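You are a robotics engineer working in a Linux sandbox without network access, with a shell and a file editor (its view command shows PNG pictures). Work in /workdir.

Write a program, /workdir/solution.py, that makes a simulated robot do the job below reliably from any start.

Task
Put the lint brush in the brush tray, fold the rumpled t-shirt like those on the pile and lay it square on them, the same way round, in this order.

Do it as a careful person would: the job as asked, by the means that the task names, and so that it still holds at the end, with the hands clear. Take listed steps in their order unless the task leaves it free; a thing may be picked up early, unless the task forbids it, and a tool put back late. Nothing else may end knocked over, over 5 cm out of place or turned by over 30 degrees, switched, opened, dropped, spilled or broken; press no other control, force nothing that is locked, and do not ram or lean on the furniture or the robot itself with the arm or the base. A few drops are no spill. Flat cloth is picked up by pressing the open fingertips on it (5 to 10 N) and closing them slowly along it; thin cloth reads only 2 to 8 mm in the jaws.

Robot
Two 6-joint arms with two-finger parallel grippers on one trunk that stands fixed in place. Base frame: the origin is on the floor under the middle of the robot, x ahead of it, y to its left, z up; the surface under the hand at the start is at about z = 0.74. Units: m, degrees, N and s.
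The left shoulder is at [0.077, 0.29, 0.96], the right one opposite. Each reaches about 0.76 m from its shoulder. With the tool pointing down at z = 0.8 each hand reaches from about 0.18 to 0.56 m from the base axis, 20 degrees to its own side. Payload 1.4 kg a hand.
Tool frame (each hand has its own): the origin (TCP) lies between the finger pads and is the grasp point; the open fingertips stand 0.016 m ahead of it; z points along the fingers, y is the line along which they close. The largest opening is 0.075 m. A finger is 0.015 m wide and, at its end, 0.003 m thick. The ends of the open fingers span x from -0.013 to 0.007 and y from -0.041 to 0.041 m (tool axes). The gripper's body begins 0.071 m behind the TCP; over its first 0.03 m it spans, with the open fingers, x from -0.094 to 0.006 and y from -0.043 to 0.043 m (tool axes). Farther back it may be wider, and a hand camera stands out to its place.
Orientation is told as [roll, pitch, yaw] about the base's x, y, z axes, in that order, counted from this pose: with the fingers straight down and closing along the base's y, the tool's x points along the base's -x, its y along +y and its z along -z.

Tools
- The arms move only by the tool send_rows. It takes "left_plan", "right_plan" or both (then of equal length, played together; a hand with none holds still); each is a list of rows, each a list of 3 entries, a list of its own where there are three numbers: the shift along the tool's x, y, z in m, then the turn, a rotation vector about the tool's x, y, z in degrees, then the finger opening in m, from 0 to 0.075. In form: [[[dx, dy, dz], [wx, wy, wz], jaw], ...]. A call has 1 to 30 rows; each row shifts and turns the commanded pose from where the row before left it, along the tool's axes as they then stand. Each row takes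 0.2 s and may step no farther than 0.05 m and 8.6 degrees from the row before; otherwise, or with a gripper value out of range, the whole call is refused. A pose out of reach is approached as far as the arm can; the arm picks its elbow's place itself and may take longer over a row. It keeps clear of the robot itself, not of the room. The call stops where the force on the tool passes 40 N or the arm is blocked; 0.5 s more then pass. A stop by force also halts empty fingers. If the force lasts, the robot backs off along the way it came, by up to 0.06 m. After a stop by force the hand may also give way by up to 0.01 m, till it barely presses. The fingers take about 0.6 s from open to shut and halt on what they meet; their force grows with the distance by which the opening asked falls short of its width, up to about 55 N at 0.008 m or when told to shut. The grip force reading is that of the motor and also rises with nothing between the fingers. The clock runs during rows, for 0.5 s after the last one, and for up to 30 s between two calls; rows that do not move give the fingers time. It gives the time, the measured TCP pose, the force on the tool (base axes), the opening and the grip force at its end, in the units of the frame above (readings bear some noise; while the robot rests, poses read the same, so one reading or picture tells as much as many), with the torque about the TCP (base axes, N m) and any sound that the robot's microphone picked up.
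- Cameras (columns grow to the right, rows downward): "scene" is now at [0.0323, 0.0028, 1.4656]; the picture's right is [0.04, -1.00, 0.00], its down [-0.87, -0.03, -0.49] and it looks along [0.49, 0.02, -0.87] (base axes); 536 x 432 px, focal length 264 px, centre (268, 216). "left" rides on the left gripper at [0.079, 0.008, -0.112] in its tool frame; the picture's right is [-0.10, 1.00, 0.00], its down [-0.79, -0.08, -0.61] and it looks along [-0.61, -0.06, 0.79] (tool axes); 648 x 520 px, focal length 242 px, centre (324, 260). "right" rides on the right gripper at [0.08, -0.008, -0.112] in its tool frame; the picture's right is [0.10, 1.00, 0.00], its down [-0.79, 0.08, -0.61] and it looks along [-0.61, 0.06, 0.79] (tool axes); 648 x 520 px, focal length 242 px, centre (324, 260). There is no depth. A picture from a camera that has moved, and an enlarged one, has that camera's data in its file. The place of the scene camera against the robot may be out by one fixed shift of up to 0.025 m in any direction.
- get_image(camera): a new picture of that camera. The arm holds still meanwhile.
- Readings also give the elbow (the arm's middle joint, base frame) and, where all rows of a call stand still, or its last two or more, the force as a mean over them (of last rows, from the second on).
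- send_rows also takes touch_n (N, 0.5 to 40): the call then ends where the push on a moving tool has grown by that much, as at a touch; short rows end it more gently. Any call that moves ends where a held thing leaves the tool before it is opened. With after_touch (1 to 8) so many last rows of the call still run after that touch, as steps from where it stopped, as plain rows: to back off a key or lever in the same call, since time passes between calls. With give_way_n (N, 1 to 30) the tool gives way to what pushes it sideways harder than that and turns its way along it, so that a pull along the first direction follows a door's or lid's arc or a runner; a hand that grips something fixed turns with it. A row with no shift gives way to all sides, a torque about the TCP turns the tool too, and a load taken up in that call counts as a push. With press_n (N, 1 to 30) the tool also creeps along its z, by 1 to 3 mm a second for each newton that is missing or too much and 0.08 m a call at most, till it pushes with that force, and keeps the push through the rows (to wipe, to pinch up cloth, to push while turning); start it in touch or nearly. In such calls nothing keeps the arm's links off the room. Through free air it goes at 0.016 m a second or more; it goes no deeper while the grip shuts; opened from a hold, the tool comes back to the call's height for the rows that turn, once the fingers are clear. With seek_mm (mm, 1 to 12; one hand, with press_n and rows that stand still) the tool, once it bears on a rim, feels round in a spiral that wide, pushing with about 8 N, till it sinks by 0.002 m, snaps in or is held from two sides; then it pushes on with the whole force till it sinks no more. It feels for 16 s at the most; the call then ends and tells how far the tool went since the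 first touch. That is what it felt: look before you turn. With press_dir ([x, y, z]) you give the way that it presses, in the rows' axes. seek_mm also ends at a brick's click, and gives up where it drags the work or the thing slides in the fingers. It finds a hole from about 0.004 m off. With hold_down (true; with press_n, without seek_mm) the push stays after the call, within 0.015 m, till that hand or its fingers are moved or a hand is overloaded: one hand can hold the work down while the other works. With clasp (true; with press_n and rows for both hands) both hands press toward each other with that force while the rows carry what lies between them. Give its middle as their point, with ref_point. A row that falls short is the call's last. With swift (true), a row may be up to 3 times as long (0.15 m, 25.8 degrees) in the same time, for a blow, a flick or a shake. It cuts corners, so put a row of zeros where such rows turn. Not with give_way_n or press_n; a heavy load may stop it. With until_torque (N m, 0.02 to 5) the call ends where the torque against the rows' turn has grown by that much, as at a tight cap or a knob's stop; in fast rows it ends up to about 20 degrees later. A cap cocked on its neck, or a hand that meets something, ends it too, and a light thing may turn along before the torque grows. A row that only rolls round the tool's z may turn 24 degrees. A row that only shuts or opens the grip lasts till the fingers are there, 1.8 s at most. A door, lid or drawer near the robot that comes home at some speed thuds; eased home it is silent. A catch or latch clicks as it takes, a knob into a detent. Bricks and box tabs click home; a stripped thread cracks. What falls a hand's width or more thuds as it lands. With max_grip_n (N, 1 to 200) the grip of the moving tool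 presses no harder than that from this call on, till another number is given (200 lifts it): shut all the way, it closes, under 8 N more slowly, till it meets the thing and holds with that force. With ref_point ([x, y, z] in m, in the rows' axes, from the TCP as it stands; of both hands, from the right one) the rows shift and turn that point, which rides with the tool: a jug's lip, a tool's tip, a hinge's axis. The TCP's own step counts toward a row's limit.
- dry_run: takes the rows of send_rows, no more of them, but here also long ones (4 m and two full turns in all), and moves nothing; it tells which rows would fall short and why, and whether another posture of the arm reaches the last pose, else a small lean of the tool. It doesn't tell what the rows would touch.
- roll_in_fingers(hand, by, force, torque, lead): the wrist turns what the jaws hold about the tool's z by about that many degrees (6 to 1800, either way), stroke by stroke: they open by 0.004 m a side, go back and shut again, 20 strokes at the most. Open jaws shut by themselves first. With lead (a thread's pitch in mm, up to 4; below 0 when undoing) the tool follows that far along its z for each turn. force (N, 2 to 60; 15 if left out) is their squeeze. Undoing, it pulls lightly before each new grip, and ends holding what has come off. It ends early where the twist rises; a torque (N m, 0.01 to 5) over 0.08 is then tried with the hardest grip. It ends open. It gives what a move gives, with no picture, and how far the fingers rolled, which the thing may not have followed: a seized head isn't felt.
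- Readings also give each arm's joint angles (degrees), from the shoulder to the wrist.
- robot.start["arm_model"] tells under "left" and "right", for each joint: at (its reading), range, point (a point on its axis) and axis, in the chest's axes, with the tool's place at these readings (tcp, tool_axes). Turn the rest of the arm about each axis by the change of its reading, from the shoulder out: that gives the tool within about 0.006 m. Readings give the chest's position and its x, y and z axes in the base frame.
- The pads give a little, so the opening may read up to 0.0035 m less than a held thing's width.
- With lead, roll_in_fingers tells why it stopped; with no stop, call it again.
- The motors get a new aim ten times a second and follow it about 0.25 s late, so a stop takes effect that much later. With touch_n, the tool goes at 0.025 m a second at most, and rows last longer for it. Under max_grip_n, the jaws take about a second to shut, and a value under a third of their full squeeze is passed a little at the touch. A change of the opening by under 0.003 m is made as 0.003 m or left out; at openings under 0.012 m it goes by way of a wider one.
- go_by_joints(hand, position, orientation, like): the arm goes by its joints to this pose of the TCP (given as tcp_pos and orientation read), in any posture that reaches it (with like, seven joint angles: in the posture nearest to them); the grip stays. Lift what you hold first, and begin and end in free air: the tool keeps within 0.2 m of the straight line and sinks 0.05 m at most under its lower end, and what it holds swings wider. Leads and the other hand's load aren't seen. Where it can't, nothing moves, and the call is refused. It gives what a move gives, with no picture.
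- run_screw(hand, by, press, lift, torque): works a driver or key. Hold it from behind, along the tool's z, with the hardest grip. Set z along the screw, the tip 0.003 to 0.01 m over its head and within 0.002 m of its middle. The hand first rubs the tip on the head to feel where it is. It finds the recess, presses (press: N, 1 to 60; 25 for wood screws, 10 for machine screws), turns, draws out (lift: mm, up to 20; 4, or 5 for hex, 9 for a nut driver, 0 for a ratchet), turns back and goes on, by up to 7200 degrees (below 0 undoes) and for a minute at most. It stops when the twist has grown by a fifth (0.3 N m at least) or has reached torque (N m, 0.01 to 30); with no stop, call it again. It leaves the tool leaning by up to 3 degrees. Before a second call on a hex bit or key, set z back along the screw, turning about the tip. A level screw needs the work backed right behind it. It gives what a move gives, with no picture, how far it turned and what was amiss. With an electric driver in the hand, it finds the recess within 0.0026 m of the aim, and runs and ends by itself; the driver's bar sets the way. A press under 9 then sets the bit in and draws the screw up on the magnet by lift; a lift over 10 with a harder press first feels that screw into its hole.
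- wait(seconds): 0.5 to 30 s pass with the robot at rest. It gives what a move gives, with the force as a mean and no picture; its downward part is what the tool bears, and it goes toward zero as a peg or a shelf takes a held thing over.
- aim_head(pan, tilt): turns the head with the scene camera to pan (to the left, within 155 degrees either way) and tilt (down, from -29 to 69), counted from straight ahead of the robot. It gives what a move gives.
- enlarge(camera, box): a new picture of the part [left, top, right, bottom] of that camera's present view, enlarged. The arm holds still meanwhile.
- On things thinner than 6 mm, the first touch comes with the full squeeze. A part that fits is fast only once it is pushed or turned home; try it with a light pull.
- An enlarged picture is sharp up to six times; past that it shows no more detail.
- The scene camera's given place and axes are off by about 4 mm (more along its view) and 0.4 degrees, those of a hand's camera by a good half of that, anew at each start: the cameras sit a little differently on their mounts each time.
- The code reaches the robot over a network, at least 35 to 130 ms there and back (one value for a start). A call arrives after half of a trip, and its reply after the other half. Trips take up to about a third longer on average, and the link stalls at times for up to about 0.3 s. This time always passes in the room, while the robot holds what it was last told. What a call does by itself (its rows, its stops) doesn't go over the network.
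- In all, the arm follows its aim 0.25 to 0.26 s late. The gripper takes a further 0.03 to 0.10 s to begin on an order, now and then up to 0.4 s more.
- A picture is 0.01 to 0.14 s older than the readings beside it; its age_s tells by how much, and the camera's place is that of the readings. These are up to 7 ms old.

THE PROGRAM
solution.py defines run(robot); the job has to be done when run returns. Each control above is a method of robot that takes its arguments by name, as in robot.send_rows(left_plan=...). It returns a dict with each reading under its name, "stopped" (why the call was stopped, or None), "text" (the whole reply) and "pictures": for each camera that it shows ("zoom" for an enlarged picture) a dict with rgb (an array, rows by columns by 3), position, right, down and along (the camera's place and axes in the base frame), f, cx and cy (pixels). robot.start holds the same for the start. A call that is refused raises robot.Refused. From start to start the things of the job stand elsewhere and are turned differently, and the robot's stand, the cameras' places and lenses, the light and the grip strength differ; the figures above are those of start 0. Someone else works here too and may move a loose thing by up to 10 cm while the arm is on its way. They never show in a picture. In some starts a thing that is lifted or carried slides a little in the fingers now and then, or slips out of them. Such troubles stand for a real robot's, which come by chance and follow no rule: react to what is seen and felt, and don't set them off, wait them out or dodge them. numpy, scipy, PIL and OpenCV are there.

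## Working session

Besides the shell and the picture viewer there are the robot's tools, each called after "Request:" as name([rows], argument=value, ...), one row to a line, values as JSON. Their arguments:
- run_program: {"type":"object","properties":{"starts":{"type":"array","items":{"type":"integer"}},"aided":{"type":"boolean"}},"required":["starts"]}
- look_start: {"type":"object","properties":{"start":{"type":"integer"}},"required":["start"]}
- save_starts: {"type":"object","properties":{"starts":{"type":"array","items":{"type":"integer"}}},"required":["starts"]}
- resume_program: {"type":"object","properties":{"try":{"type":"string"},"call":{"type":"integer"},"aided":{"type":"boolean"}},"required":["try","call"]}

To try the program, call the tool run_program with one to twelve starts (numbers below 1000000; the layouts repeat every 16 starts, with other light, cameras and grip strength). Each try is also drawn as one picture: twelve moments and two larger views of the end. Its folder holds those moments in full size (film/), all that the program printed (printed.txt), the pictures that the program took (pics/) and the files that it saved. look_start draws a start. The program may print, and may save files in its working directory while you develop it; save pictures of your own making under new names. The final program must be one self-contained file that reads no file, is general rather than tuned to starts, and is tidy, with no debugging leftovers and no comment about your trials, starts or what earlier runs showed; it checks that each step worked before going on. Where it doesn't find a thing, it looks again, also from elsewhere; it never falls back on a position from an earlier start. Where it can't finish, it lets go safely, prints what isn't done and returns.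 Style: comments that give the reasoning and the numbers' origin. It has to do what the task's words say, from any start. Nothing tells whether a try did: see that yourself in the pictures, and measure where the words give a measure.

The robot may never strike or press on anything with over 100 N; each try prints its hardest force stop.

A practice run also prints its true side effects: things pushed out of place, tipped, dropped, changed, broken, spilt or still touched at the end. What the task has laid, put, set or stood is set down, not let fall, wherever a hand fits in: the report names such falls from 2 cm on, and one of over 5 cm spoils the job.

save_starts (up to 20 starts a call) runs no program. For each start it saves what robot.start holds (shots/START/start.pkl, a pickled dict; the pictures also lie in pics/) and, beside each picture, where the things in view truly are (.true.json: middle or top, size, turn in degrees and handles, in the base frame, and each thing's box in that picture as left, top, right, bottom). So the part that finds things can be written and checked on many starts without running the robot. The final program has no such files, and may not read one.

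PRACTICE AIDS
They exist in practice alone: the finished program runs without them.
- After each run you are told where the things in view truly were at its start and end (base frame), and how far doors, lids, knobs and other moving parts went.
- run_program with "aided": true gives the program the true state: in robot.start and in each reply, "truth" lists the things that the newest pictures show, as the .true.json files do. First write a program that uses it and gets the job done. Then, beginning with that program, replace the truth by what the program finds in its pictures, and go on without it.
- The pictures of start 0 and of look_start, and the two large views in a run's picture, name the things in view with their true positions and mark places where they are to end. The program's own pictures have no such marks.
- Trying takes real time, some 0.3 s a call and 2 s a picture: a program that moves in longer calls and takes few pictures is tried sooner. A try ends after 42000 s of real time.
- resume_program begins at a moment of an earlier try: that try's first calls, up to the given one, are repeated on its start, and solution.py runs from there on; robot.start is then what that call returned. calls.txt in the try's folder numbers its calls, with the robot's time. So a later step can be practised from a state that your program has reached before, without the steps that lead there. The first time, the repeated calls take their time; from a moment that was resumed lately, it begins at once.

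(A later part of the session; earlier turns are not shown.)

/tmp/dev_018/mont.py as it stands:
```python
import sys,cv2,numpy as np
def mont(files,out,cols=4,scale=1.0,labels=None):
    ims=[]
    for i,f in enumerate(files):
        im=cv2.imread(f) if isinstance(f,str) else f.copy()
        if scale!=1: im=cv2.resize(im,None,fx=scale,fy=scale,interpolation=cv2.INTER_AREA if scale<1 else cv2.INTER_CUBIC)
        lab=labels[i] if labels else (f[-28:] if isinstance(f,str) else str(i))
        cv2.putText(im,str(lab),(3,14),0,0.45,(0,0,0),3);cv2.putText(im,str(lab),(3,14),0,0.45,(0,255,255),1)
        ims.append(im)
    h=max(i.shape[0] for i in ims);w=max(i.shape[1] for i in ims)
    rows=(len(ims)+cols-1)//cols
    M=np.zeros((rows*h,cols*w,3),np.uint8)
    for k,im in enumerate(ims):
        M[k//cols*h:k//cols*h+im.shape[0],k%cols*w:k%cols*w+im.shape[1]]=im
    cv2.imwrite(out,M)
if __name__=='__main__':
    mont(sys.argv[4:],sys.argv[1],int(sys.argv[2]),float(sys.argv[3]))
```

```bash
cd /workdir; cat dev/cloth.py; cat dev/shape.py
```

```text
from shape import *

LENGTH, BODY, WIDTH = 0.677, 0.5, 0.286
FLAP = (BODY - WIDTH) / 2


def take(body, plan, pile, grips, surface=TABLE, force=6):
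    """Each hand checks its spot with its own camera, then pinches."""
    todo, spots, openings = list(grips), {}, {}
    for attempt in range(3):
        over = {}
        for h in todo:
            R = body.level(h, np.maximum(grips[h].xy - grips[h].sweep + body.offset(), [0.235, -1]), grips[h], surface)
            xy, opening = grips[h].spot(body.offset(), R)
            over[h] = xy, R, opening
        if attempt:
            body.must({h: (at(xy, surface + 0.05), R, opening) for h, (xy, R, opening) in over.items()})
        else:
            body.hover(over, surface + 0.05)
        for h in todo:
            shift, wrong = sight(plan, body.glance(h, over[h][0], plan.z), pile, body.offset())
            body.robot.log('sight', h, grips[h].xy.round(3), shift.round(3), round(wrong, 3))
            if not attempt and wrong < 0.04 and over[h][1][2, 2] < -0.93:
                body.shifts.append(shift)
            if wrong > 0.08:
                shift = body.offset()
            if len(body.shifts) > 4:
                shift = body.offset() + np.clip(shift - body.offset(), -0.008, 0.008)
            spots[h], openings[h] = grips[h].spot(shift, over[h][1])
        todo = body.pinch({h: spots[h] for h in todo}, surface, force + 2 * attempt, openings, {h: grips[h].sweep for h in todo})
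        if not todo:
            return {h: xy + grips[h].sweep for h, xy in spots.items()}
    raise Trouble("the fingers got no cloth")


class Line:
    """The shirt held along y between both hands, as on a clothes line."""

    def __init__(self, body, span, yaws, left=0.412):
        self.body, self.span, self.yaws, self.left = body, span, yaws, left

    def move(self, path, step=0.04, rest=0, **how):
        """path: x, z and how much shorter than the taut span the line is there."""
        ways = {h: [] for h in HANDS}
        for x, z, ease in path:
            pitch = np.clip(220 * (z - 0.95), 0, 75) - np.clip(200 * (0.34 - x), 0, 20)
            for h, y in (("left", self.left), ("right", self.left - self.span + ease)):
                ways[h].append((np.array([x, y, z]), tilt(pitch, 0) @ attitude(self.yaws[h]), None))
        self.last = path[-1]
        self.body.must(ways, step=step, rest=rest, **how)

    def measured(self):
        return self.body.pose("left")[0][1] - self.body.pose("right")[0][1]

    def tighten(self, lag):
        """Draw the hands apart till the cloth holds them back by this much more than the joints' friction does."""
        free = self.span - self.measured()
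        for _ in range(7):
            self.span += 0.02
            self.move([self.last], step=0.02, rest=1)
            held = self.span - self.measured() - free
            self.body.robot.log('span', round(self.span, 3), round(free, 3), round(held, 3))
            if held > lag - 0.004:
                break
        self.span += lag - held


def lay(body, line, lag=0.018, near=0.252, out=0.7, mid=0.63, top=1.32):
    line.move([(0.52, top - 0.05, 0.03), (0.52, top, 0)], rest=1)
    line.tighten(lag)
    body.robot.get_image(camera="scene")
    line.move([(0.5, top + 0.01, 0), (out, top - 0.02, 0), (mid, 1.13, 0.005), (near + 0.09, 0.85, lag), (near, 0.785, lag + 0.015), (near, 0.752, lag + 0.02)],
              step=[0.02, 0.047, 0.047, 0.04, 0.03, 0.02])
    body.release({"left": 0.008 * Y, "right": -0.008 * Y})
    body.park()


def spread(body, pile, from_tip=0.19, inset=0.012, hem_in=0.06, band_yaw=125, **how):
    plan = body.look()
    plan = Plan(plan.pic, TABLE + 0.025, plan.area)
    mask = shirt_mask(plan, pile.mask)
    edge = outline(plan, mask)
    tip = edge[np.argmax(edge @ [0.6, 1])]
    shoulder = ends_of_line(plan, mask, tip - from_tip * Y, X)[1] - inset * X
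    for attempt in range(3):
        spot = shoulder + body.offset() - 0.015 * attempt * X
        R = attitude(band_yaw)
        body.hover({"right": (spot, R, 0.055)}, TABLE + 0.06)
        body.glance("right", spot)
        if not body.pinch({"right": spot}, force=4):
            break
    else:
        raise Trouble("the fingers got no cloth")
    body.must({"right": [(at(shoulder + [0.02, 0.0], 0.83), None, None), (np.array([0.6, -0.13, 0.87]), attitude(band_yaw * 0.8), None)]})
    plan = body.look()
    mask = shirt_mask(plan, pile.mask)
    edge = outline(plan, mask)
    corner = edge[np.argmax(edge @ [-1, 1])]
    hem = ends_of_line(plan, mask, corner - hem_in * Y, X)[0]
    take(body, plan, pile, {"left": Grip(hem, X, 50, 0.008, 0.05, dip=3)})
    line = Line(body, 0.55, {"left": -20, "right": -75 if band_yaw < 60 else 10})
    body.must({"left": (np.array([0.38, 0.3, 0.95]), attitude(15), None), "right": (np.array([0.56, -0.14, 0.97]), attitude(line.yaws["right"]), None)})
    lay(body, line, **how)


def turn_over(body, pile, plan, right_yaw=15, line_yaws=(-20, 50), from_collar=0.092, from_corner=0.103, **how):
    mask = shirt_mask(plan, pile.mask)
    side = FarSide(plan, mask)
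    if side.sharp > 0.009 and 0.13 < side.inward < 0.225:
        shoulder = side.top[np.argmin(np.abs(np.linalg.norm(side.top - side.collar, axis=1) - from_collar))]
    else:
        shoulder = side.shoulder(0.174 - from_collar)
    hem = ends_of_line(plan, mask, side.corner - from_corner * side.across, side.axis)[1]
    turned = bearing(side.across)
    body.robot.log('turn', 'area', round(mask.sum() * Plan.CELL ** 2, 4), side.collar, *np.round([side.sharp, side.inward, side.length, turned], 3), hem, shoulder)
    take(body, plan, pile, {"left": Grip(hem, -side.axis, min(turned, 0) - 14, dip=3), "right": Grip(shoulder, side.axis, turned + right_yaw, 0.009, 0.046)})
    line = Line(body, min(np.linalg.norm(hem - shoulder) - 0.045, 0.6), dict(zip(HANDS, line_yaws)))
    line.move([(0.53, 0.93, 0.01)])
    lay(body, line, **how)


def strip_of(plan, mask):
    edge = outline(plan, mask)
    low, high = np.percentile(edge[:, 1], [1, 99])
    ys = np.linspace(low + 0.05, high - 0.04, 25)
    (near, a), (far, b) = side_line(plan, mask, ys, 0), side_line(plan, mask, ys, 1)
    axis = unit(a + b)
    return edge, (near, a), (far, b), axis, np.array([axis[1], -axis[0]])


class Lay:
    """Measures of the shirt as it was laid down: hem at the left, near side folded in."""

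    def __init__(self, plan, pile):
        self.plan, mask = plan, shirt_mask(plan, pile.mask)
        self.side = side = FarSide(plan, mask)
        low, high = np.percentile(side.edge[:, 1], [1, 99])
        self.point, self.axis = side_line(plan, mask, np.linspace(low + 0.06, high - 0.05, 25), 0)
        self.across = np.array([self.axis[1], -self.axis[0]])
        collar = find_collar(side.edge, -self.axis)
        self.collar = collar and (collar[0] + collar[1]) / 2
        inner = ~grown(~mask, 0.012)
        self.face_up = np.sum(inner & ~plan.blue) > 40
        light = np.log(plan.light)
        creases = cv2.GaussianBlur(light, (0, 0), 1.5) - cv2.GaussianBlur(light, (0, 0), 5)
        back = ~grown(~mask, 0.025) & ((plan.xy - self.point) @ self.across > 0.15) & (plan.xy[..., 1] > 0.1)
        self.measures = dict(area=mask.sum() * Plan.CELL ** 2, skew=bearing(side.axis) - bearing(self.axis), wide=(side.corner - self.point) @ self.across,
                             collar=(self.collar - self.point) @ self.across if collar else 0, sleeve=(side.tip - side.point) @ side.across, rough=creases[back].std(), turned=bearing(self.axis) - 90, white=np.sum(inner & ~plan.blue))

    def neat(self):
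        limits = dict(area=(0.255, 0.3), skew=(-3, 7), wide=(0.345, 0.405), collar=(0.122, 0.165), sleeve=(0.095, 0.14), rough=(0, 0.016))
        return all(low <= self.measures[name] <= high for name, (low, high) in limits.items())
from brush import *

PILE_TOP = TABLE + 0.04
X, Y = np.array([1.0, 0.0]), np.array([0.0, 1.0])


def outline(plan, mask):
    contours, _ = cv2.findContours(mask.astype(np.uint8), cv2.RETR_EXTERNAL, cv2.CHAIN_APPROX_NONE)
    c = max(contours, key=len)[:, 0]
    return plan.xy[c[:, 1], c[:, 0]]


def find_pile(plan):
    parts = blobs(opened(filled(plan.blue), 0.008), 0.04)
    def fullness(blob):
        _, _, a, b = box_of(plan.xy[blob])
        return blob.sum() * Plan.CELL ** 2 / (a * b)
    return max(parts, key=fullness)


def shirt_mask(plan, pile):
    return filled(blobs(opened(closed(plan.blue, 0.002) & ~grown(pile, 0.006), 0.004), 0.02)[0])


def find_collar(edge, toward):
    """The two collar points: ends of the hull's side that spans the neck hollow."""
    hull = np.sort(cv2.convexHull(np.round(edge * 1000).astype(np.int32), returnPoints=False)[:, 0])
    centre = edge.mean(0)
    best = None
    for i, j in zip(hull, np.roll(hull, -1)):
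        a, b = edge[i], edge[j]
        span = np.linalg.norm(b - a)
        if not 0.12 < span < 0.21:
            continue
        out = unit([b[1] - a[1], a[0] - b[0]])
        out *= np.sign(out @ (a - centre))
        between = edge[i:j] if i < j else np.r_[edge[i:], edge[:j]]
        depth = ((a - between) @ out).max()
        if 0.008 < depth < 0.05 and out @ toward > 0.7 and (best is None or out @ toward > best[0]):
            best = out @ toward, a, b, out
    return best and best[1:]


def ends_of_line(plan, mask, point, direction):
    s = np.arange(-0.8, 0.8, 0.001)
    pts = point + s[:, None] * direction
    rc = np.round(plan.cell(pts)).astype(int)
    ok = (rc >= 0).all(1) & (rc < mask.shape).all(1)
    inside = pts[ok][mask[rc[ok, 0], rc[ok, 1]]]
    return inside[0], inside[-1]


def fit_line(points):
    vx, vy, x, y = cv2.fitLine(points.astype(np.float32) * 1000, cv2.DIST_HUBER, 2, 0.01, 0.01)[:, 0]
    return np.array([x, y]) / 1000, np.array([vx, vy], float)


def walk(edge, start, end):
    """The outline from one of its points to another, the short way round."""
    n = len(edge)
    step = 1 if (end - start) % n < n / 2 else -1
    return edge[(start + step * np.arange((step * (end - start)) % n + 1)) % n]


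def peaks(edge, reach=12):
    """How far each point of the outline stands out from the chord between its neighbours."""
    before, after = np.roll(edge, reach, 0), np.roll(edge, -reach, 0)
    chord = after - before
    normal = np.c_[chord[:, 1], -chord[:, 0]] / np.maximum(np.linalg.norm(chord, axis=1), 1e-6)[:, None]
    normal *= np.sign(np.sum(normal * (edge - edge.mean(0))))
    return np.sum((edge - before) * normal, 1)


def side_line(plan, mask, ys, end):
    point, axis = fit_line(np.array([ends_of_line(plan, mask, y * Y, X)[end] for y in ys]))
    return point, axis * np.sign(axis[1])


class FarSide:
    """The far side of a shirt that lies across the table with its hem at the left."""

    def __init__(self, plan, mask):
        self.edge = edge = outline(plan, mask)
        self.corner = edge[np.argmax(edge @ [0.8, 1])]
        self.point, self.axis = side_line(plan, mask, self.corner[1] - np.linspace(0.04, 0.32, 25), 1)
        self.across = np.array([self.axis[1], -self.axis[0]])
        inward, up = (self.point - edge) @ self.across, (self.corner - edge) @ self.axis
        tip = int(np.argmax(0.5 * up - inward))
        sharp = peaks(edge)
        collar = int(np.argmax(np.where((inward > 0.11) & (inward < 0.23) & (up > 0.5), sharp + 0.1 * up - 0.02 * inward, -1)))
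        self.top = walk(edge, collar, tip)
        self.tip, self.collar = edge[tip], edge[collar]
        self.sharp, self.inward, self.length = sharp[collar], inward[collar], up[collar]

    def shoulder(self, inward):
        """The point of the shoulder's edge that lies so far inside the side seam."""
        return self.top[np.argmin(np.abs((self.point - self.top) @ self.across - inward))]


def sight(plan, near, pile, guess):
    """The shift that carries the scene camera's plan onto a hand camera's plan of the same cloth."""
    rgb = cv2.GaussianBlur(near.rgb.astype(np.float32), (0, 0), 0.8) + 4
    colour, grey = np.log(rgb[..., 2] / rgb[..., 0]), rgb.mean(-1)
    table = near.seen & (near.xy[..., 0] - guess[0] > 0.18)
    cloth = colour > np.mean(np.percentile(colour[table], [6, 94]))
    finger = ~cloth & (grey < 0.42 * np.percentile(grey[table & ~cloth], 90))
    middle = near.xy.mean((0, 1))
    weight = np.exp(-0.5 * np.sum((near.xy - middle) ** 2, -1) / 0.06 ** 2) * ~grown(opened(finger, 0.002) | ~table, 0.004)
    for z in (TABLE, PILE_TOP):
        weight *= ~pile.covers(near.lift(near.xy, z) - guess, 0.012)
    n = 20
    row, col = np.round(plan.cell(near.origin - guess)).astype(int)
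    pad = 200
    known = np.pad(plan.blue, pad)[pad + row - n:pad + row + cloth.shape[0] + n, pad + col - n:pad + col + cloth.shape[1] + n]
    wrong = cv2.matchTemplate(known.astype(np.float32), (weight * (1 - 2 * cloth)).astype(np.float32), cv2.TM_CCORR) + np.sum(weight * cloth)
    shifts = near.origin - plan.origin + Plan.CELL * (np.moveaxis(np.mgrid[-n:n + 1, -n:n + 1], 0, -1) + [row, col])
    cost = wrong * Plan.CELL ** 2 + 0.4 * np.sum((shifts - guess) ** 2, -1)
    best = np.unravel_index(np.argmin(cost), cost.shape)
    return shifts[best], wrong[best] / weight.sum()


class Pile:
    def __init__(self, plan):
        self.mask = find_pile(plan)
        self.edge = plan.lift(outline(plan, self.mask), PILE_TOP - 0.008)
        self.middle, self.yaw, self.length, self.width = box_of(self.edge)

    def covers(self, xy, margin=0.0):
        rel = xy - self.middle
        return (np.abs(rel @ heading(self.yaw)) < self.length / 2 + margin) & (np.abs(rel @ heading(self.yaw + 90)) < self.width / 2 + margin)
```

```bash
cd /workdir; cat dev/brush.py dev/dbg.py dev/c.py dev/fin.py dev/stage.py dev/st.py; cat /tmp/simP.py /tmp/w.py /tmp/v.py; cat dev/fake.py dev/sim.py
```

```text
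from motion import *

GRIP_BACK = 0.036
HANDLE = 0.011
RELAY, RELAY_YAW = np.array([0.325, 0.21]), -5.0


def brush_attitude(body, hand, spot, yaw):
    """Fingers across the handle. The right hand takes it leaned, as it has to be at the far tray, so the brush lands nearly flat."""
    reach = body.reach[hand]
    turns = sorted((yaw, yaw + 180), key=lambda turn: abs(wrap(turn)))
    options = [attitude(turns[0], lean, turns[0] + 90) for lean in (22, 26, 30) if hand == "right"]
    options += [reach.leaned(spot, attitude(turn), lean) for turn in turns for lean in range(0, 57, 2)]
    for R in options:
        if min(reach.slack(spot, R), reach.slack(spot + 0.04 * UP, R)) > 0.012:
            return R
    raise Trouble("the brush is out of reach")


def grip_brush(body, hand, middle, yaw, on_cloth):
    """Grip the handle just behind the head. Returns the gripped point of its axis, the brush's bearing and the tool's attitude."""
    spot = at(middle - GRIP_BACK * heading(yaw), TABLE)
    R = brush_attitude(body, hand, spot, yaw)
    high = 0.06 if spot[1] > 0.19 else 0.1
    body.must({hand: [(spot + [0.02, 0, 0.17], R, OPEN), (spot + high * UP, R, OPEN)]})
    near = body.glance(hand, middle, TABLE + BRUSH_TOP, 0.16)
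    pad = find_pad(near)
    body.robot.log('pad', hand, middle.round(3), round(yaw), pad)
    if pad:
        # A pad that looks too long lies higher than the table: on the shirt or on the pile.
        eye = near.pic["position"][2]
        top = eye - (eye - near.z) * PAD_LENGTH / pad[2]
        top = np.clip(top, near.z, near.z + 0.045) if on_cloth else near.z
        yaw += wrap(pad[1] - yaw, 180)
        seen = near.lift(pad[0], top) - PAD_TO_MIDDLE * heading(yaw)
        if np.linalg.norm(seen - middle) > 0.045 + top - near.z:
            raise Trouble("the brush has been moved")
        spot = at(seen - GRIP_BACK * heading(yaw), top - BRUSH_TOP)
        R = brush_attitude(body, hand, spot, yaw)
    tip = spot + HANDLE * UP + 0.008 * R[:, 2] + 0.014 * abs(R[2, 1]) * UP
    # Along the fingers' own line the handle stays between them, whatever its true height.
    above = tip - 0.04 * R[:, 2]
    body.must({hand: (above, R, 0.058)}, step=0.03)
    body.settle({hand: above}, tries=1)
    body.play(body.tracks({hand: [(body.aim[hand][0] + 0.034 * R[:, 2], None, None)]}, 0.012))
    body.press_shut([hand], TABLE, 2, 0.04)
    if not 0.015 < body.width(hand) < 0.04:
        raise Trouble("the fingers missed the brush's handle")
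    return spot + HANDLE * UP, yaw, R, tip


def carry_brush(body, hand, way, step):
    body.must({hand: way}, step=step)
    if body.width(hand) < 0.012:
        raise Trouble("the brush slipped out of the fingers")


def let_go_brush(body, hand):
    p, R = body.aim[hand]
    body.jaws([hand], [0.042])
    body.go({hand: [(p - 0.045 * R[:, 2] + 0.02 * UP, R, None), (p - 0.1 * R[:, 2] + 0.06 * UP, R, None)]}, step=[0.02, 0.045])


def pass_brush_on(body, middle, yaw, on_cloth):
    """The left hand lays the brush where the right hand, which alone reaches the tray, can take it."""
    hold, yaw, R, tip = grip_brush(body, "left", middle, yaw, on_cloth)
    turn = wrap(RELAY_YAW - yaw, 180)
    R2 = attitude(RELAY_YAW)
    goal = at(RELAY - GRIP_BACK * heading(yaw + turn), TABLE + 0.004)
    carry_brush(body, "left", [(at(goal, tip[2] + 0.025), R2, None), (goal, R2, None)], [0.03, 0.012])
    let_go_brush(body, "left")
    body.park(["left"])


def tray_pose(body, tray, hold, yaw, R, tip):
    """Tool pose that lays the held brush along the tray's middle, rolled as little as the reach allows."""
    centre, tray_yaw = tray[:2]
    along = heading(tray_yaw)
    centre = centre - along * np.clip(0.1 * along @ (centre - body.reach["right"].base), -0.012, 0.012)
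    for roll in sorted(range(-20, 51, 2), key=abs):
        for head in (tray_yaw, tray_yaw + 180):
            out = head + 90 if heading(head + 90) @ (centre - body.reach["right"].base) > 0 else head - 90
            out += 0.4 * wrap(body.reach["right"].toward(centre) - out)
            turn = tilt(roll, out) @ spin(np.radians(head - yaw) * UP)
            # A rolled head touches the tray's floor with its edge, 0.024 m from the axis.
            goal = at(centre - GRIP_BACK * heading(head), TABLE + 0.006 + HANDLE + 0.02 * abs(np.sin(np.radians(roll)))) + turn @ (tip - hold)
            R2 = turn @ R
            if min(body.reach["right"].slack(goal + rise * UP, R2) for rise in (0, 0.035)) > 0.012:
                return goal, R2
    raise Trouble("the tray is out of reach")


def tray_offset(body, tray):
    """How far the right hand's camera sees the tray to the side of where the scene camera put it."""
    centre, yaw = tray[:2]
    near = body.glance("right", centre, TABLE + TRAY_RIM * 0.7, 0.2)
    side = heading(wrap(yaw + 90, 180))
    # Only the picture above the fingertips is free of the gripper.
    free = near.seen & (project(near.pic, np.dstack([near.xy, np.full(near.seen.shape, near.z)]))[..., 1] < project(near.pic, body.pose("right")[0])[1] - 10)
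    along, across = (near.xy - centre) @ heading(yaw), (near.xy - centre) @ side
    band = free & (np.abs(along) < 0.1) & (np.abs(across) < 0.095) & ~near.blue
    dull = opened(band & (near.light < 0.7 * np.percentile(near.light[band], 90)), 0.004)
    if dull.sum() < 500:
        return np.zeros(2)
    # The held brush hides the far rim; the near one is 0.056 m from the middle.
    shift = np.percentile(across[dull], 1) + 0.056
    body.robot.log('tray', round(shift, 3), dull.sum())
    return side * shift if abs(shift) < 0.03 else np.zeros(2)


def put_in_tray(body, middle, yaw, on_cloth):
    body.must({"right": (np.array([0.32, -0.1, 0.935]), attitude(20), None)})
    hold, yaw, R, tip = grip_brush(body, "right", middle, yaw, on_cloth)
    tray = find_tray(body.look())
    if tray is None:
        raise Trouble("the tray is not to be seen")
    goal, R2 = tray_pose(body, tray, hold, yaw, R, tip)
    # Low over the rumpled shirt (0.05 m high), so that a brush that slips doesn't fall far.
    half = R @ spin(Rotation.from_matrix(R.T @ R2).as_rotvec() / 2)
    carry_brush(body, "right", [(at(tip, 0.83), R, None), (np.array([0.47, -0.06, 0.85]), half, None),
                                (at(goal - [0.04, 0, 0], 0.84), R2, None), (goal + 0.04 * UP, R2, None)], [0.025, 0.04, 0.04, 0.025])
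    goal = goal + at(tray_offset(body, tray), 0)
    body.play(body.tracks({"right": [(goal + 0.025 * UP + body.aim["right"][0] - body.pose("right")[0], R2, None)]}, 0.015))
    body.settle({"right": goal + 0.025 * UP}, tries=1)
    body.play(body.tracks({"right": [(body.aim["right"][0] - 0.027 * UP, None, None)]}, 0.009))
    let_go_brush(body, "right")
    body.park(["right"])


def in_tray(brush, tray):
    """Both ends of the brush (0.185 x 0.048 m) lie within the tray's floor (0.25 x 0.1 m)."""
    ends = brush[0] + np.outer([-0.085, 0.085], heading(brush[1])) - tray[0]
    return np.all(np.abs(ends @ heading(tray[1])) < 0.125) and np.all(np.abs(ends @ heading(tray[1] + 90)) < [0.04, 0.025])


def stow_brush(body):
    for attempt in range(8):
        plan = body.look()
        brush, tray = find_brush(plan), find_tray(plan)
        body.robot.log('brush', brush, tray)
        try:
            if not brush or not tray:
                raise Trouble("the brush or its tray is not to be seen")
            if in_tray(brush, tray):
                return
            grip = at(brush[0] - GRIP_BACK * heading(brush[1]), TABLE)
            on_cloth = plan.blue[np.linalg.norm(plan.xy - grip[:2], axis=-1) < 0.04].mean() > 0.35
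            if grip[1] > 0.19 and (np.linalg.norm(brush[0] - RELAY) > 0.035 or abs(wrap(brush[1] - RELAY_YAW, 180)) > 20):
                pass_brush_on(body, *brush, on_cloth)
            else:
                put_in_tray(body, *brush, on_cloth)
        except Trouble as trouble:
            print("Brush:", trouble)
            body.give_up_hold()
    raise Trouble("the brush is not in its tray")
import sys,time,pickle,json,numpy as np
class Spy:
    """logs every call to log.txt"""
    def __init__(s,robot):
        s._r=robot;s.Refused=robot.Refused;s.start=dict(robot.start);s.n=0;s.t0=time.time();s.truth=robot.start.get('truth')
        s.f=open('log.txt','w',buffering=1)
        if 'arm_model' not in s.start: s.start['arm_model']=pickle.load(open('/workdir/shots/0/start.pkl','rb'))['arm_model']
        s.body=None
    def log(s,*a): print(*a,file=s.f)
    def shirt(s):
        for t in s.truth or []:
            if t['name']=='cleanroom t-shirt': return t
    def __getattr__(s,name):
        fn=getattr(s._r,name)
        def call(**kw):
            r=fn(**kw);s.n+=1
            if r.get('truth'): s.truth=r['truth']
            o={k:(len(v) if 'plan' in k else v) for k,v in kw.items()}
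            s.log(f'#{s.n} {name} {o} t={r.get("clock")} real={time.time()-s.t0:.0f}',*(['STOP',r['stopped']] if r.get('stopped') else []),*[f'!!{k}: {v}' for k,v in r.items() if 'reach' in k or 'sound' in k or 'short' in k])
            if name=='send_rows':
                for h in('left','right'):
                    if h+'_plan' in kw: s.log('     ',h[0],r[h+'_tcp_pos'],r[h+'_orientation'],'F',r[h+'_wrist_force'],'w',r[h+'_width'],'g',r[h+'_gripper_force'])
            if name in('enlarge','get_image') and kw['camera']=='scene' and r.get('truth') and s.shirt():
                t=s.shirt();s.log('      shirt',t.get('own_corners'),'neck',t.get('neck'),'open',t.get('lies_open'),'top',t.get('top_z'),{k:v for k,v in t.items() if k not in('own_corners','neck','lies_open','top_z','corners','box','name','centre')})
            if name=='enlarge' and r.get('truth'): s.log('      things',[(t['name'][:10],t.get('centre') or t.get('top'),t.get('yaw'),t.get('tilt'),t.get('size')) for t in r['truth'] if t['name']!='cleanroom t-shirt'])
            return r
        return call
def which(robot):
    import os
    return int(os.getcwd().split('start')[-1].split('_')[0])
def state(body,tag):
    pickle.dump(dict(aim=body.aim,jaw=body.jaw,view=body.view,shifts=body.shifts,pile=getattr(body,"pile",None),n=body.robot.n),open(f'state_{tag}.pkl','wb'));body.robot.log('== state',tag,'after call',body.robot.n)
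def restore(body,path):
    d=pickle.load(open(path,'rb'));body.aim=d['aim'];body.jaw=d['jaw'];body.view=d["view"];body.shifts=d.get("shifts",[np.array([0,.003])]*3);body.pile=d["pile"]
"""c.py run height idx:l,t,r,b ... : brightened crops of a run's pictures (idx counts all its pictures)"""
import sys,glob,cv2,numpy as np
fs=sorted(glob.glob(f'/workdir/runs/{sys.argv[1]}/pics/*.png'));H=int(sys.argv[2]);rows=[[]]
for a in sys.argv[3:]:
    if a=='/': rows.append([]);continue
    k,_,b=a.partition(':');b=[float(v) for v in b.split(',')] if b else [0,0,1,1]
    i=cv2.imread(fs[int(k)]);h,w=i.shape[:2];i=i[int(b[1]*h):int(b[3]*h),int(b[0]*w):int(b[2]*w)];s=H/i.shape[0]
    i=np.clip(255*(cv2.resize(i,None,fx=s,fy=s,interpolation=cv2.INTER_CUBIC if s>1 else cv2.INTER_AREA)/255.)**.75,0,255).astype(np.uint8)
    cv2.putText(i,fs[int(k)].split('/')[-1][:-4],(3,14),0,.45,(0,255,255),1);rows[-1].append(i)
rows=[np.hstack(r) for r in rows];W=max(r.shape[1] for r in rows)
cv2.imwrite('/workdir/view/a.png',np.vstack([np.pad(r,((0,0),(0,W-r.shape[1]),(0,0))) for r in rows]))
"""fin.py cols res run_start... : top view of the last zoom with the true outline of the top pile shirt (yellow) and +-2.5 cm (thin)"""
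import sys,glob,re,pickle
from top import *
from mont import mont
from shape import *
cols,res=int(sys.argv[1]),float(sys.argv[2]);ims=[];lab=[]
for pat in sys.argv[3:]:
  pat,_,k=pat.partition(':')
  for d in sorted(glob.glob('/workdir/runs/'+pat),key=lambda d:(d.split('_start')[0],int(d.split('start')[-1]))):
    z=sorted(glob.glob(d+'/pics/*zoom.png'),key=lambda f:int(f.split('/')[-1].split('_')[0]));p=loadpic(z[int(k or -1)]);p['position']=p['position']+np.array([.004,.001,-.013])
    st=sorted(glob.glob(d+'/state_*.pkl'));pile=pickle.load(open(st[0],'rb'))['pile'] if st else None
    area=(.13,.62,-.6,-.19);Plan.CELL=res;pl=Plan(p,.792,area);im=np.clip(255*(pl.rgb[...,::-1]/255.)**.75,0,255).astype(np.uint8).copy()
    if pile is not None:
        a,b=heading(pile.yaw),heading(pile.yaw+90)
        for m,c in((0,(0,255,255)),(.025,(0,0,255)),(-.025,(0,0,255))):
            q=np.array([pl.cell(pile.middle+s*(pile.length/2+m)*a+t*(pile.width/2+m)*b)[::-1] for s,t in((1,1),(1,-1),(-1,-1),(-1,1))])
            cv2.polylines(im,[np.round(q).astype(np.int32)],True,c,1)
    ims.append(im);lab.append(d.split('/')[-1])
mont(ims,'/workdir/view/a.png',cols,1,lab)
"""stage.py run stage... : log lines of the named stages, compact"""
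import sys,re,glob
run=sys.argv[1];want=sys.argv[2].split(',');starts=sys.argv[3:]
for d in sorted(glob.glob(f'runs/{run}_start*')):
    if starts and d.split('start')[-1] not in starts: continue
    txt=open(d+'/log.txt').read();parts=re.split(r'== state (\w+).*\n',txt);print('=====',d)
    for body,name in zip(parts[::2],parts[1::2]+['rest']):
        if name not in want: continue
        out=[]
        for l in body.split('\n'):
            if re.match(r'#\d+ (get_image|enlarge)',l) or l.strip().startswith(('shirt','things')) or not l: continue
            l=re.sub(r"\{'(left|right)_plan': (\d+)(, 'right_plan': \d+)?",r'\2',l);l=re.sub(r" real=\d+|'press_dir': \[.*?\], |'|send_rows|\}| hand out of reach, approached as far as the arm can","",l)
            l=re.sub(r'(\.\d{3})\d+',r'\1',l);l=re.sub(r'\[([-\d]+)\.\d, ([-\d]+)\.\d, ([-\d]+)\.\d\]',r'[\1 \2 \3]',l).replace('0.','.').replace(',','')
            if l.startswith('  '): out[-1]+=' |'+l.strip()
            else: out.append(l)
        print('\n'.join(out))
"""st.py out cols res run tags [starts]: top view of the first zoom picture after each named state"""
import sys,glob,re,os
from top import *
from mont import mont
out,cols,res,run,tags=sys.argv[1:6];starts=sys.argv[6:];ims=[];lab=[]
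for d in sorted(glob.glob(f'runs/{run}_start*'),key=lambda d:int(d.split('start')[-1])):
    s=d.split('start')[-1]
    if starts and s not in starts: continue
    txt=open(d+'/log.txt').read();z=sorted(glob.glob(d+'/pics/*zoom.png'))
    for tag in tags.split(','):
        m=re.search(r'== state '+tag+r'\b',txt)
        k=len(re.findall(r'#\d+ enlarge',txt[:m.start()])) if m else 999
        if k>=len(z):
            continue
        p=loadpic(z[k]);p['position']=p['position']+[.004,.001,-.013]
        yr=(-.6,-.1) if tag=='done' else (float(os.environ.get('Y0',-.3)),.5)
        ims.append(top(p,z=.79 if tag=='done' else .745,res=float(res),xr=(.15,float(os.environ.get('X1',.76))),yr=yr));lab.append(f'{s} {tag}')
mont(ims,out,int(cols),1,lab)
import sys;sys.path.insert(0,'/workdir/dev')
from sim import *
import planP
DOWNP=[(.215,.435),(.585,.435),(.6,.05),(.66,.02),(.72,-.08),(.5,-.2),(.44,-.245),(.43,-.22),(.36,-.21),(.29,-.22),(.278,-.245),(.215,-.215)]
STRIP=[(.215,.435),(.465,.435),(.495,-.22),(.44,-.245),(.43,-.23),(.36,-.22),(.29,-.23),(.278,-.245),(.215,-.22)]
PLEAT=[(.215,.215),(.47,.215)]+STRIP[2:]
PACK=[(.215,.12),(.495,.12)]+STRIP[2:]
f.cur=paint(DOWNP);lay=Lay(b.look(),pile);print(lay.measures,lay.neat())
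stage('turn',turn_over,plan=b.look())
stage('far',planP.fold_far,lay=lay)
s=stage('pleat',planP.pleat,STRIP);s=stage('hem',planP.fold_hem,PLEAT,strip=s);stage('stack',planP.stack,PACK,strip=s);print(f.now['clock'])
import re,sys,glob
for d in sorted(glob.glob(f'runs/{sys.argv[1]}_start*')):
    txt=open(d+'/log.txt').read();parts=re.split(r'== state (\w+).*\n',txt);o=[]
    for body,name in zip(parts[::2],parts[1::2]+['rest']):
        if name=='brush':continue
        L=body.split('\n');w=[]
        for i,l in enumerate(L):
            if 'press_n' in l:
                j=i+1
                while L[j].startswith('     '): j+=1
                j+=1
                while j<len(L) and L[j].startswith('     '):
                    w.append(L[j].split()[0]+'%.1f'%(1000*float(re.search(r' w ([-\d.]+)',L[j]).group(1))));j+=1
        o.append(name+':'+','.join(w))
    print(d[5:],' '.join(o))
import sys,glob;sys.path.insert(0,'/workdir/dev')
from top import *
from mont import mont
ims=[];lab=[]
for a in sys.argv[3:]:
    run,ks=a.split(':');z=sorted(glob.glob(f'/workdir/runs/{run}/pics/*zoom.png'))
    for k in ks.split(','):
        p=loadpic(z[int(k)]);p['position']=p['position']+[.004,.001,-.013]
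        ims.append(top(p,z=.745,res=float(sys.argv[2]),xr=(.17,.65),yr=(-.3,.46)));lab.append(run[:3]+' '+z[int(k)][-12:-9])
mont(ims,'/workdir/view/a.png',int(sys.argv[1]),1,lab)
"""dry run of the solution against saved pictures: checks code paths and reach"""
import sys,pickle,glob,numpy as np,os
from top import loadpic
from core import *
from clear import clearance
class Fake:
    Refused=RuntimeError
    def __init__(s,zooms):
        s.start=pickle.load(open('/workdir/shots/1/start.pkl','rb'));s.now=dict(s.start);s.now.pop('pictures');s.zooms=list(zooms);s.t=0
        s.reach={h:Reach(s.start['arm_model'][h],s.start['chest position']) for h in HANDS}
    def send_rows(s,**kw):
        r=dict(s.now);pose={h:(np.array(r[h+'_tcp_pos']),Rotation.from_euler('xyz',r[h+'_orientation'],degrees=True).as_matrix()@DOWN) for h in HANDS}
        n=max(len(v) for k,v in kw.items() if k.endswith('_plan'));worst=(1,'');bad=None
        for i in range(n):
            for h in HANDS:
                if h+'_plan' not in kw: continue
                d,w,j=kw[h+'_plan'][i];p,R=pose[h];k=3 if kw.get('swift') else 1
                assert np.linalg.norm(d)<=.05*k and np.linalg.norm(w)<=8.6*k,(d,w)
                p=p+R@d;R=R@spin(np.radians(w));pose[h]=p,R
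                sl,q,dd=s.reach[h].solve(p,R)
                if sl<.001 or dd<.1 or (np.abs(q-[0,90,0])>[87,87,117]).any(): bad=(h,i,np.round(p,3),round(sl,3),np.round(q),round(dd,2))
                r[h+'_tcp_pos']=list(np.round(p,5));r[h+'_orientation']=list(Rotation.from_matrix(R@DOWN).as_euler('xyz',degrees=True));r[h+'_width']=max(j,.004)
            c=clearance(pose,.035)
            if c[0]<worst[0]: worst=(round(c[0],3),c[1],i,[np.round(pose[h][0],2).tolist() for h in HANDS])
        if bad: print('UNREACH call',s.t,*bad)
        if worst[0]<.015: print('CLOSE call',s.t,*worst)
        s.t+=1;r['clock']=round(r['clock']+.2*n+.6,1);s.now=r;return r
    def aim_head(s,**k): return s.now
    def get_image(s,camera): return {'pictures':{camera:loadpic('/workdir/runs/007_start1/pics/003_scene.png') if camera=='scene' else s.start['pictures'][camera]}}
    def enlarge(s,**k): return {'pictures':{'zoom':loadpic(s.zooms.pop(0) if len(s.zooms)>1 else s.zooms[0])}}
if __name__=='__main__':
    os.makedirs('/tmp/f_start0',exist_ok=True);zs=[os.path.abspath(z) for z in sys.argv[1:]];os.chdir('/tmp/f_start0')
    import runpy
    runpy.run_path('/workdir/solution.py')['run'](Fake(zs))
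import sys,os;sys.path.insert(0,'/workdir/dev')
import fake,cloth,dbg,shape,motion
from cloth import *
from top import loadpic
os.makedirs('/tmp/f_start0',exist_ok=True)
Z='/workdir/runs/016_start1/pics/030_zoom.png'
base=loadpic(Z)
def paint(poly):
    """the start picture with the shirt replaced by a polygon"""
    p=dict(base);im=p['rgb'].copy();q=dict(p,position=p['position']+[.004,.001,-.013])
    P=lambda pts:np.round(project(q,[(x,y,.745) for x,y in pts])).astype(np.int32)
    cv2.fillPoly(im,[P([(.19,.3),(.66,.3),(.66,-.18),(.63,-.25),(.19,-.25)])],[200,185,165]);cv2.fillPoly(im,[P([(x+.012,y) for x,y in poly])],[65,105,145]);p['rgb']=im;return p
DOWNP=[(.215,.435),(.6,.435),(.6,.05),(.66,.02),(.72,-.08),(.5,-.2),(.44,-.225),(.43,-.21),(.36,-.2),(.29,-.21),(.278,-.225),(.215,-.205)]
STRIP=[(.215,.435),(.5,.435),(.5,-.205),(.44,-.225),(.43,-.21),(.36,-.2),(.29,-.21),(.278,-.225),(.215,-.205)]
PLEAT=[(.23,.135),(.51,.135)]+STRIP[2:]
PACK=[(.215,.135),(.5,.135)]+STRIP[2:]
class F(fake.Fake):
    cur=base
    def enlarge(s,**k): return {'pictures':{'zoom':s.cur}}
os.chdir('/tmp/f_start0');f=F([]);r=dbg.Spy(f);b=Body(r);b.face_table();b.park();b.view=loadpic('/workdir/runs/016_start1/pics/002_scene.png')
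cloth.sight=lambda plan,near,pile,guess:(guess,0)
g0=Body.glance
def glance(self,hand,xy,z=.745,size=.12):
    p=g0(self,hand,xy,z,size);p.blue[:]=False;return p
Body.glance=glance
pile=Pile(b.look());print(pile.middle,pile.length,pile.width,pile.yaw)
def stage(n,fn,poly=None,**k):
    print('--',n,'from call',f.t)
    if poly: f.cur=paint(poly)
    return fn(b,pile,**k)
UP1=[(.215,.44),(.6,.435),(.59,.05),(.63,.04),(.69,-.06),(.5,-.19),(.44,-.225),(.43,-.21),(.36,-.2),(.29,-.21),(.278,-.225),(.215,-.205)]
if __name__=='__main__':
    stage('spread',spread);stage('turn',turn_over,UP1);stage('far',fold_far,DOWNP);s=stage('pleat',pleat,STRIP);stage('hem',fold_hem,PLEAT,strip=s);stage('stack',stack,PACK);print(f.now['clock'])
```

```bash
cd /workdir; ls runs/047_start0 runs/047_start0/pics | head -120; python3 dev/stage.py 047 done 0; cd dev; python3 fin.py 3 .001 '047_start0' '047_start1' '047_start2'
```

```text
runs/047_start0:
calls.txt
film
film.png
log.txt
pics
printed.txt
solution.py
state_brush.pkl
state_done.pkl
state_down0.pkl
state_down1.pkl
state_down2.pkl
state_down3.pkl
state_down4.pkl
state_packet.pkl
state_pleat.pkl
state_strip.pkl

runs/047_start0/pics:
000_left.json
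000_left.png
000_right.json
000_right.png
000_scene.json
000_scene.png
002_scene.json
002_scene.png
004_zoom.json
004_zoom.png
007_left.json
007_left.png
019_zoom.json
019_zoom.png
023_right.json
023_right.png
031_zoom.json
031_zoom.png
034_right.json
034_right.png
042_zoom.json
042_zoom.png
043_zoom.json
043_zoom.png
044_zoom.json
044_zoom.png
048_right.json
048_right.png
058_zoom.json
058_zoom.png
060_left.json
060_left.png
071_scene.json
071_scene.png
078_zoom.json
078_zoom.png
080_left.json
080_left.png
081_right.json
081_right.png
094_scene.json
094_scene.png
101_zoom.json
101_zoom.png
103_left.json
103_left.png
104_right.json
104_right.png
118_scene.json
118_scene.png
124_zoom.json
124_zoom.png
126_left.json
126_left.png
127_right.json
127_right.png
141_scene.json
141_scene.png
147_zoom.json
147_zoom.png
149_left.json
149_left.png
150_right.json
150_right.png
164_scene.json
164_scene.png
170_zoom.json
170_zoom.png
172_left.json
172_left.png
173_right.json
173_right.png
183_zoom.json
183_zoom.png
187_zoom.json
187_zoom.png
190_left.json
190_left.png
191_right.json
191_right.png
202_zoom.json
202_zoom.png
204_left.json
204_left.png
205_right.json
205_right.png
213_zoom.json
213_zoom.png
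217_zoom.json
217_zoom.png
222_zoom.json
222_zoom.png
223_zoom.json
223_zoom.png
225_left.json
225_left.png
234_right.json
234_right.png
241_scene.json
241_scene.png
===== runs/047_start0
packet 2.7 size .351 .306 (array([ .219  -.182]) array([ .510 -.169])) [ .373 -.220]
#191  16 t=338.3 |l [.241 -.182 .816] [8 -10 -88] F [-3 15 -0] w .063 g .1
sight left [ .256 -.181] [-.005 -.011] .013
#193  2 t=339.3 |l [.232 -.187 .787] [8 -10 -88] F [1 -3 1] w .069 g .0
#194  1 t=34.0 STOP stopped in row 1 (left hand): the arm was blocked (arm near the robots body); the commanded pose is now the measured one |l [.233 -.187 .788] [8 -11 -88] F [0 -0 -0] w .069 g .0
#195  2 t=34.9 |l [.234 -.190 .774] [8 -11 -88] F [0 3 1] w .069 g .0
#196  16 press_n: 8 max_grip_n: 35 t=345.9 |l [.258 -.194 .760] [10 -12 -89] F [-3 4 9] w .007 g 37.2
#197  2 t=346.9 |l [.252 -.180 .776] [8 -9 -88] F [1 -3 -4] w .007 g 35.7
#198  5 t=348.4 |l [.260 -.177 .782] [-14 -44 -79] F [4 -7 -2] w .007 g 35.3
#199  26 t=354.2 |r [.495 -.191 .811] [10 -22 91] F [-9 -2 0] w .067 g .1
sight right [ .488 -.171] [-.015 -.017] .017
#201  2 t=355.2 |r [.490 -.194 .783] [10 -22 91] F [2 1 2] w .067 g .1
#202  1 t=355.9 |r [.488 -.197 .779] [10 -22 91] F [2 1 0] w .067 g .1
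#203  2 t=356.9 |r [.489 -.197 .761] [10 -22 91] F [-3 0 4] w .067 g .1
#204  16 press_n: 8 max_grip_n: 35 t=366.8 |r [.492 -.194 .756] [7 -24 92] F [-4 -0 11] w .003 g 34.9
#205  2 t=367.7 |r [.471 -.199 .782] [13 -23 90] F [0 0 -3] w .003 g 34.2
spots {left: array([ .253 -.192]) right: array([ .479 -.183]) {left: array([ .261 -.198  .745]) right: array([ .489 -.188    .742])
carry .235 .29 .061 [ .204 -.398] [ .478   -.398]
#206  12 t=37.7 |l [.255 -.024 1.051] [-18 -76 -69] F [3 -3 -0] w .007 g 35.1 |r [.476 -.076 1.043] [-27 -19 69] F [-2 -2 -4] w .002 g 34.1
#208  25 t=376.5 |l [.391 .109 1.077] [-33 -73 -54] F [5 1 1] w .007 g 35.2 |r [.391 -.153 1.070] [14 59 -83] F [0 2 -2] w .002 g 32.8
#210  18 t=38.7 |l [.202 -.265 1.123] [-68 -34 -12] F [-1 3 -3] w .007 g 34.6 |r [.199 -.500 1.124] [20 17 -154] F [1 4 -3] w .002 g 32.4
#212  19 t=385.1 |l [.466 -.278 .845] [-53 -48 -10] F [-3 1 2] w .007 g 34.0 |r [.475 -.520 .834] [-11 13 -145] F [-10 9 -0] w .002 g 32.5
#214  8 t=387.8 |l [.457 -.207 .897] [-51 -46 -10] F [4 -5 -1] w .029 g .0 |r [.473 -.554 .911] [-4 14 -144] F [7 -7 0] w .030 g .0
#215  9 t=39.1 |l [.350 -.079 .953] [-8 -18 -28] F [3 -2 0] w .029 g .0 |r [.354 -.527 .985] [-0 0 -80] F [2 -2 0] w .030 g .1
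#216  13 t=393.3 |l [.199 .329 1.039] [0 -15 -0] F [2 -0 3] w .075 g .0 |r [.183 -.488 1.013] [-1 -11 -50] F [2 -0 1] w .074 g .1
```

View /workdir/view/a.png

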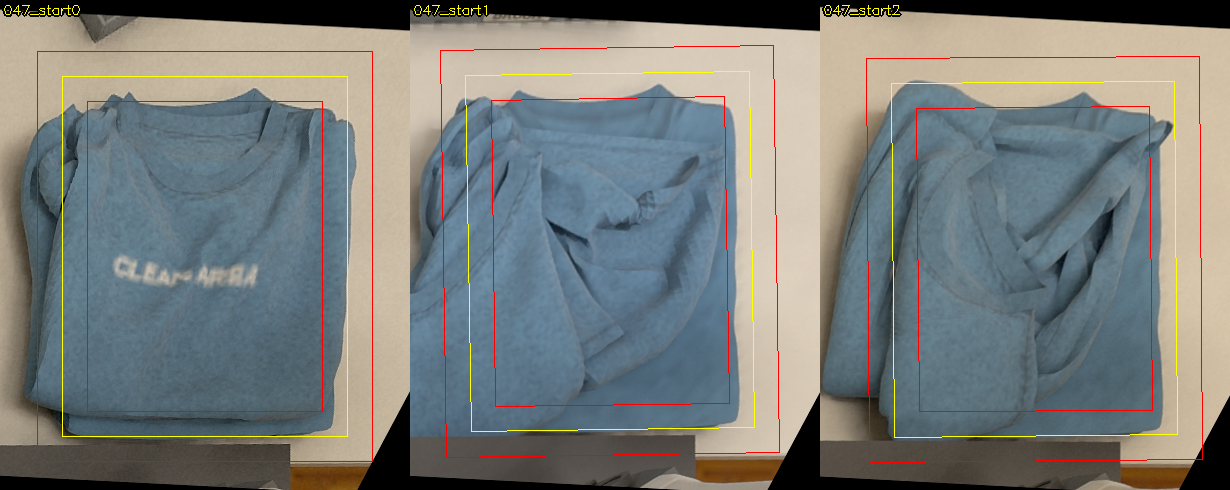

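```bash
cd /workdir; tail -5 runs/047_start0/log.txt | cut -c1-900; cat runs/047_start0/printed.txt | tail -12 | cut -c1-600; ls runs/047_start0/pics/*.png | tail -12; python3 dev/c.py 047_start0 400 -12 -9 -8 / -3:.5,.3,1,.9 -1
```

```text
      shirt [[0.416, -0.276, 0.799], [0.438, -0.509, 0.794], [0.371, -0.443, 0.804], [0.323, -0.393, 0.784]] neck [0.506, -0.401, 0.781] open 0.27 top 0.831 {}
      things [('lint brush', [0.733, -0.375, 0.756], -60.0, 0, [0.185, 0.048, 0.025]), ('brush tray', [0.726, -0.392, 0.744], -59.0, None, [0.25, 0.1]), ('folded cle', [0.367, -0.396, 0.769], -89.0, 0, [0.286, 0.372, 0.02]), ('folded cle', [0.385, -0.403, 0.749], -91.0, 0, [0.286, 0.372, 0.02])]
#218 enlarge {'camera': 'scene', 'box': [310, 179, 495, 330]} t=None real=3089
      shirt [[0.416, -0.276, 0.799], [0.438, -0.509, 0.794], [0.371, -0.443, 0.804], [0.323, -0.393, 0.784]] neck [0.506, -0.401, 0.781] open 0.27 top 0.831 {}
      things [('lint brush', [0.733, -0.375, 0.756], -60.0, 0, [0.185, 0.048, 0.025]), ('brush tray', [0.726, -0.392, 0.744], -59.0, None, [0.25, 0.1]), ('folded cle', [0.367, -0.396, 0.769], -89.0, 0, [0.286, 0.372, 0.02]), ('folded cle', [0.385, -0.403, 0.749], -91.0, 0, [0.286, 0.372, 0.02])]
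runs/047_start0/pics/213_zoom.png
runs/047_start0/pics/217_zoom.png
runs/047_start0/pics/222_zoom.png
runs/047_start0/pics/223_zoom.png
runs/047_start0/pics/225_left.png
runs/047_start0/pics/234_right.png
runs/047_start0/pics/241_scene.png
runs/047_start0/pics/243_scene.png
runs/047_start0/pics/245_scene.png
runs/047_start0/pics/247_scene.png
runs/047_start0/pics/251_zoom.png
runs/047_start0/pics/252_zoom.png
```

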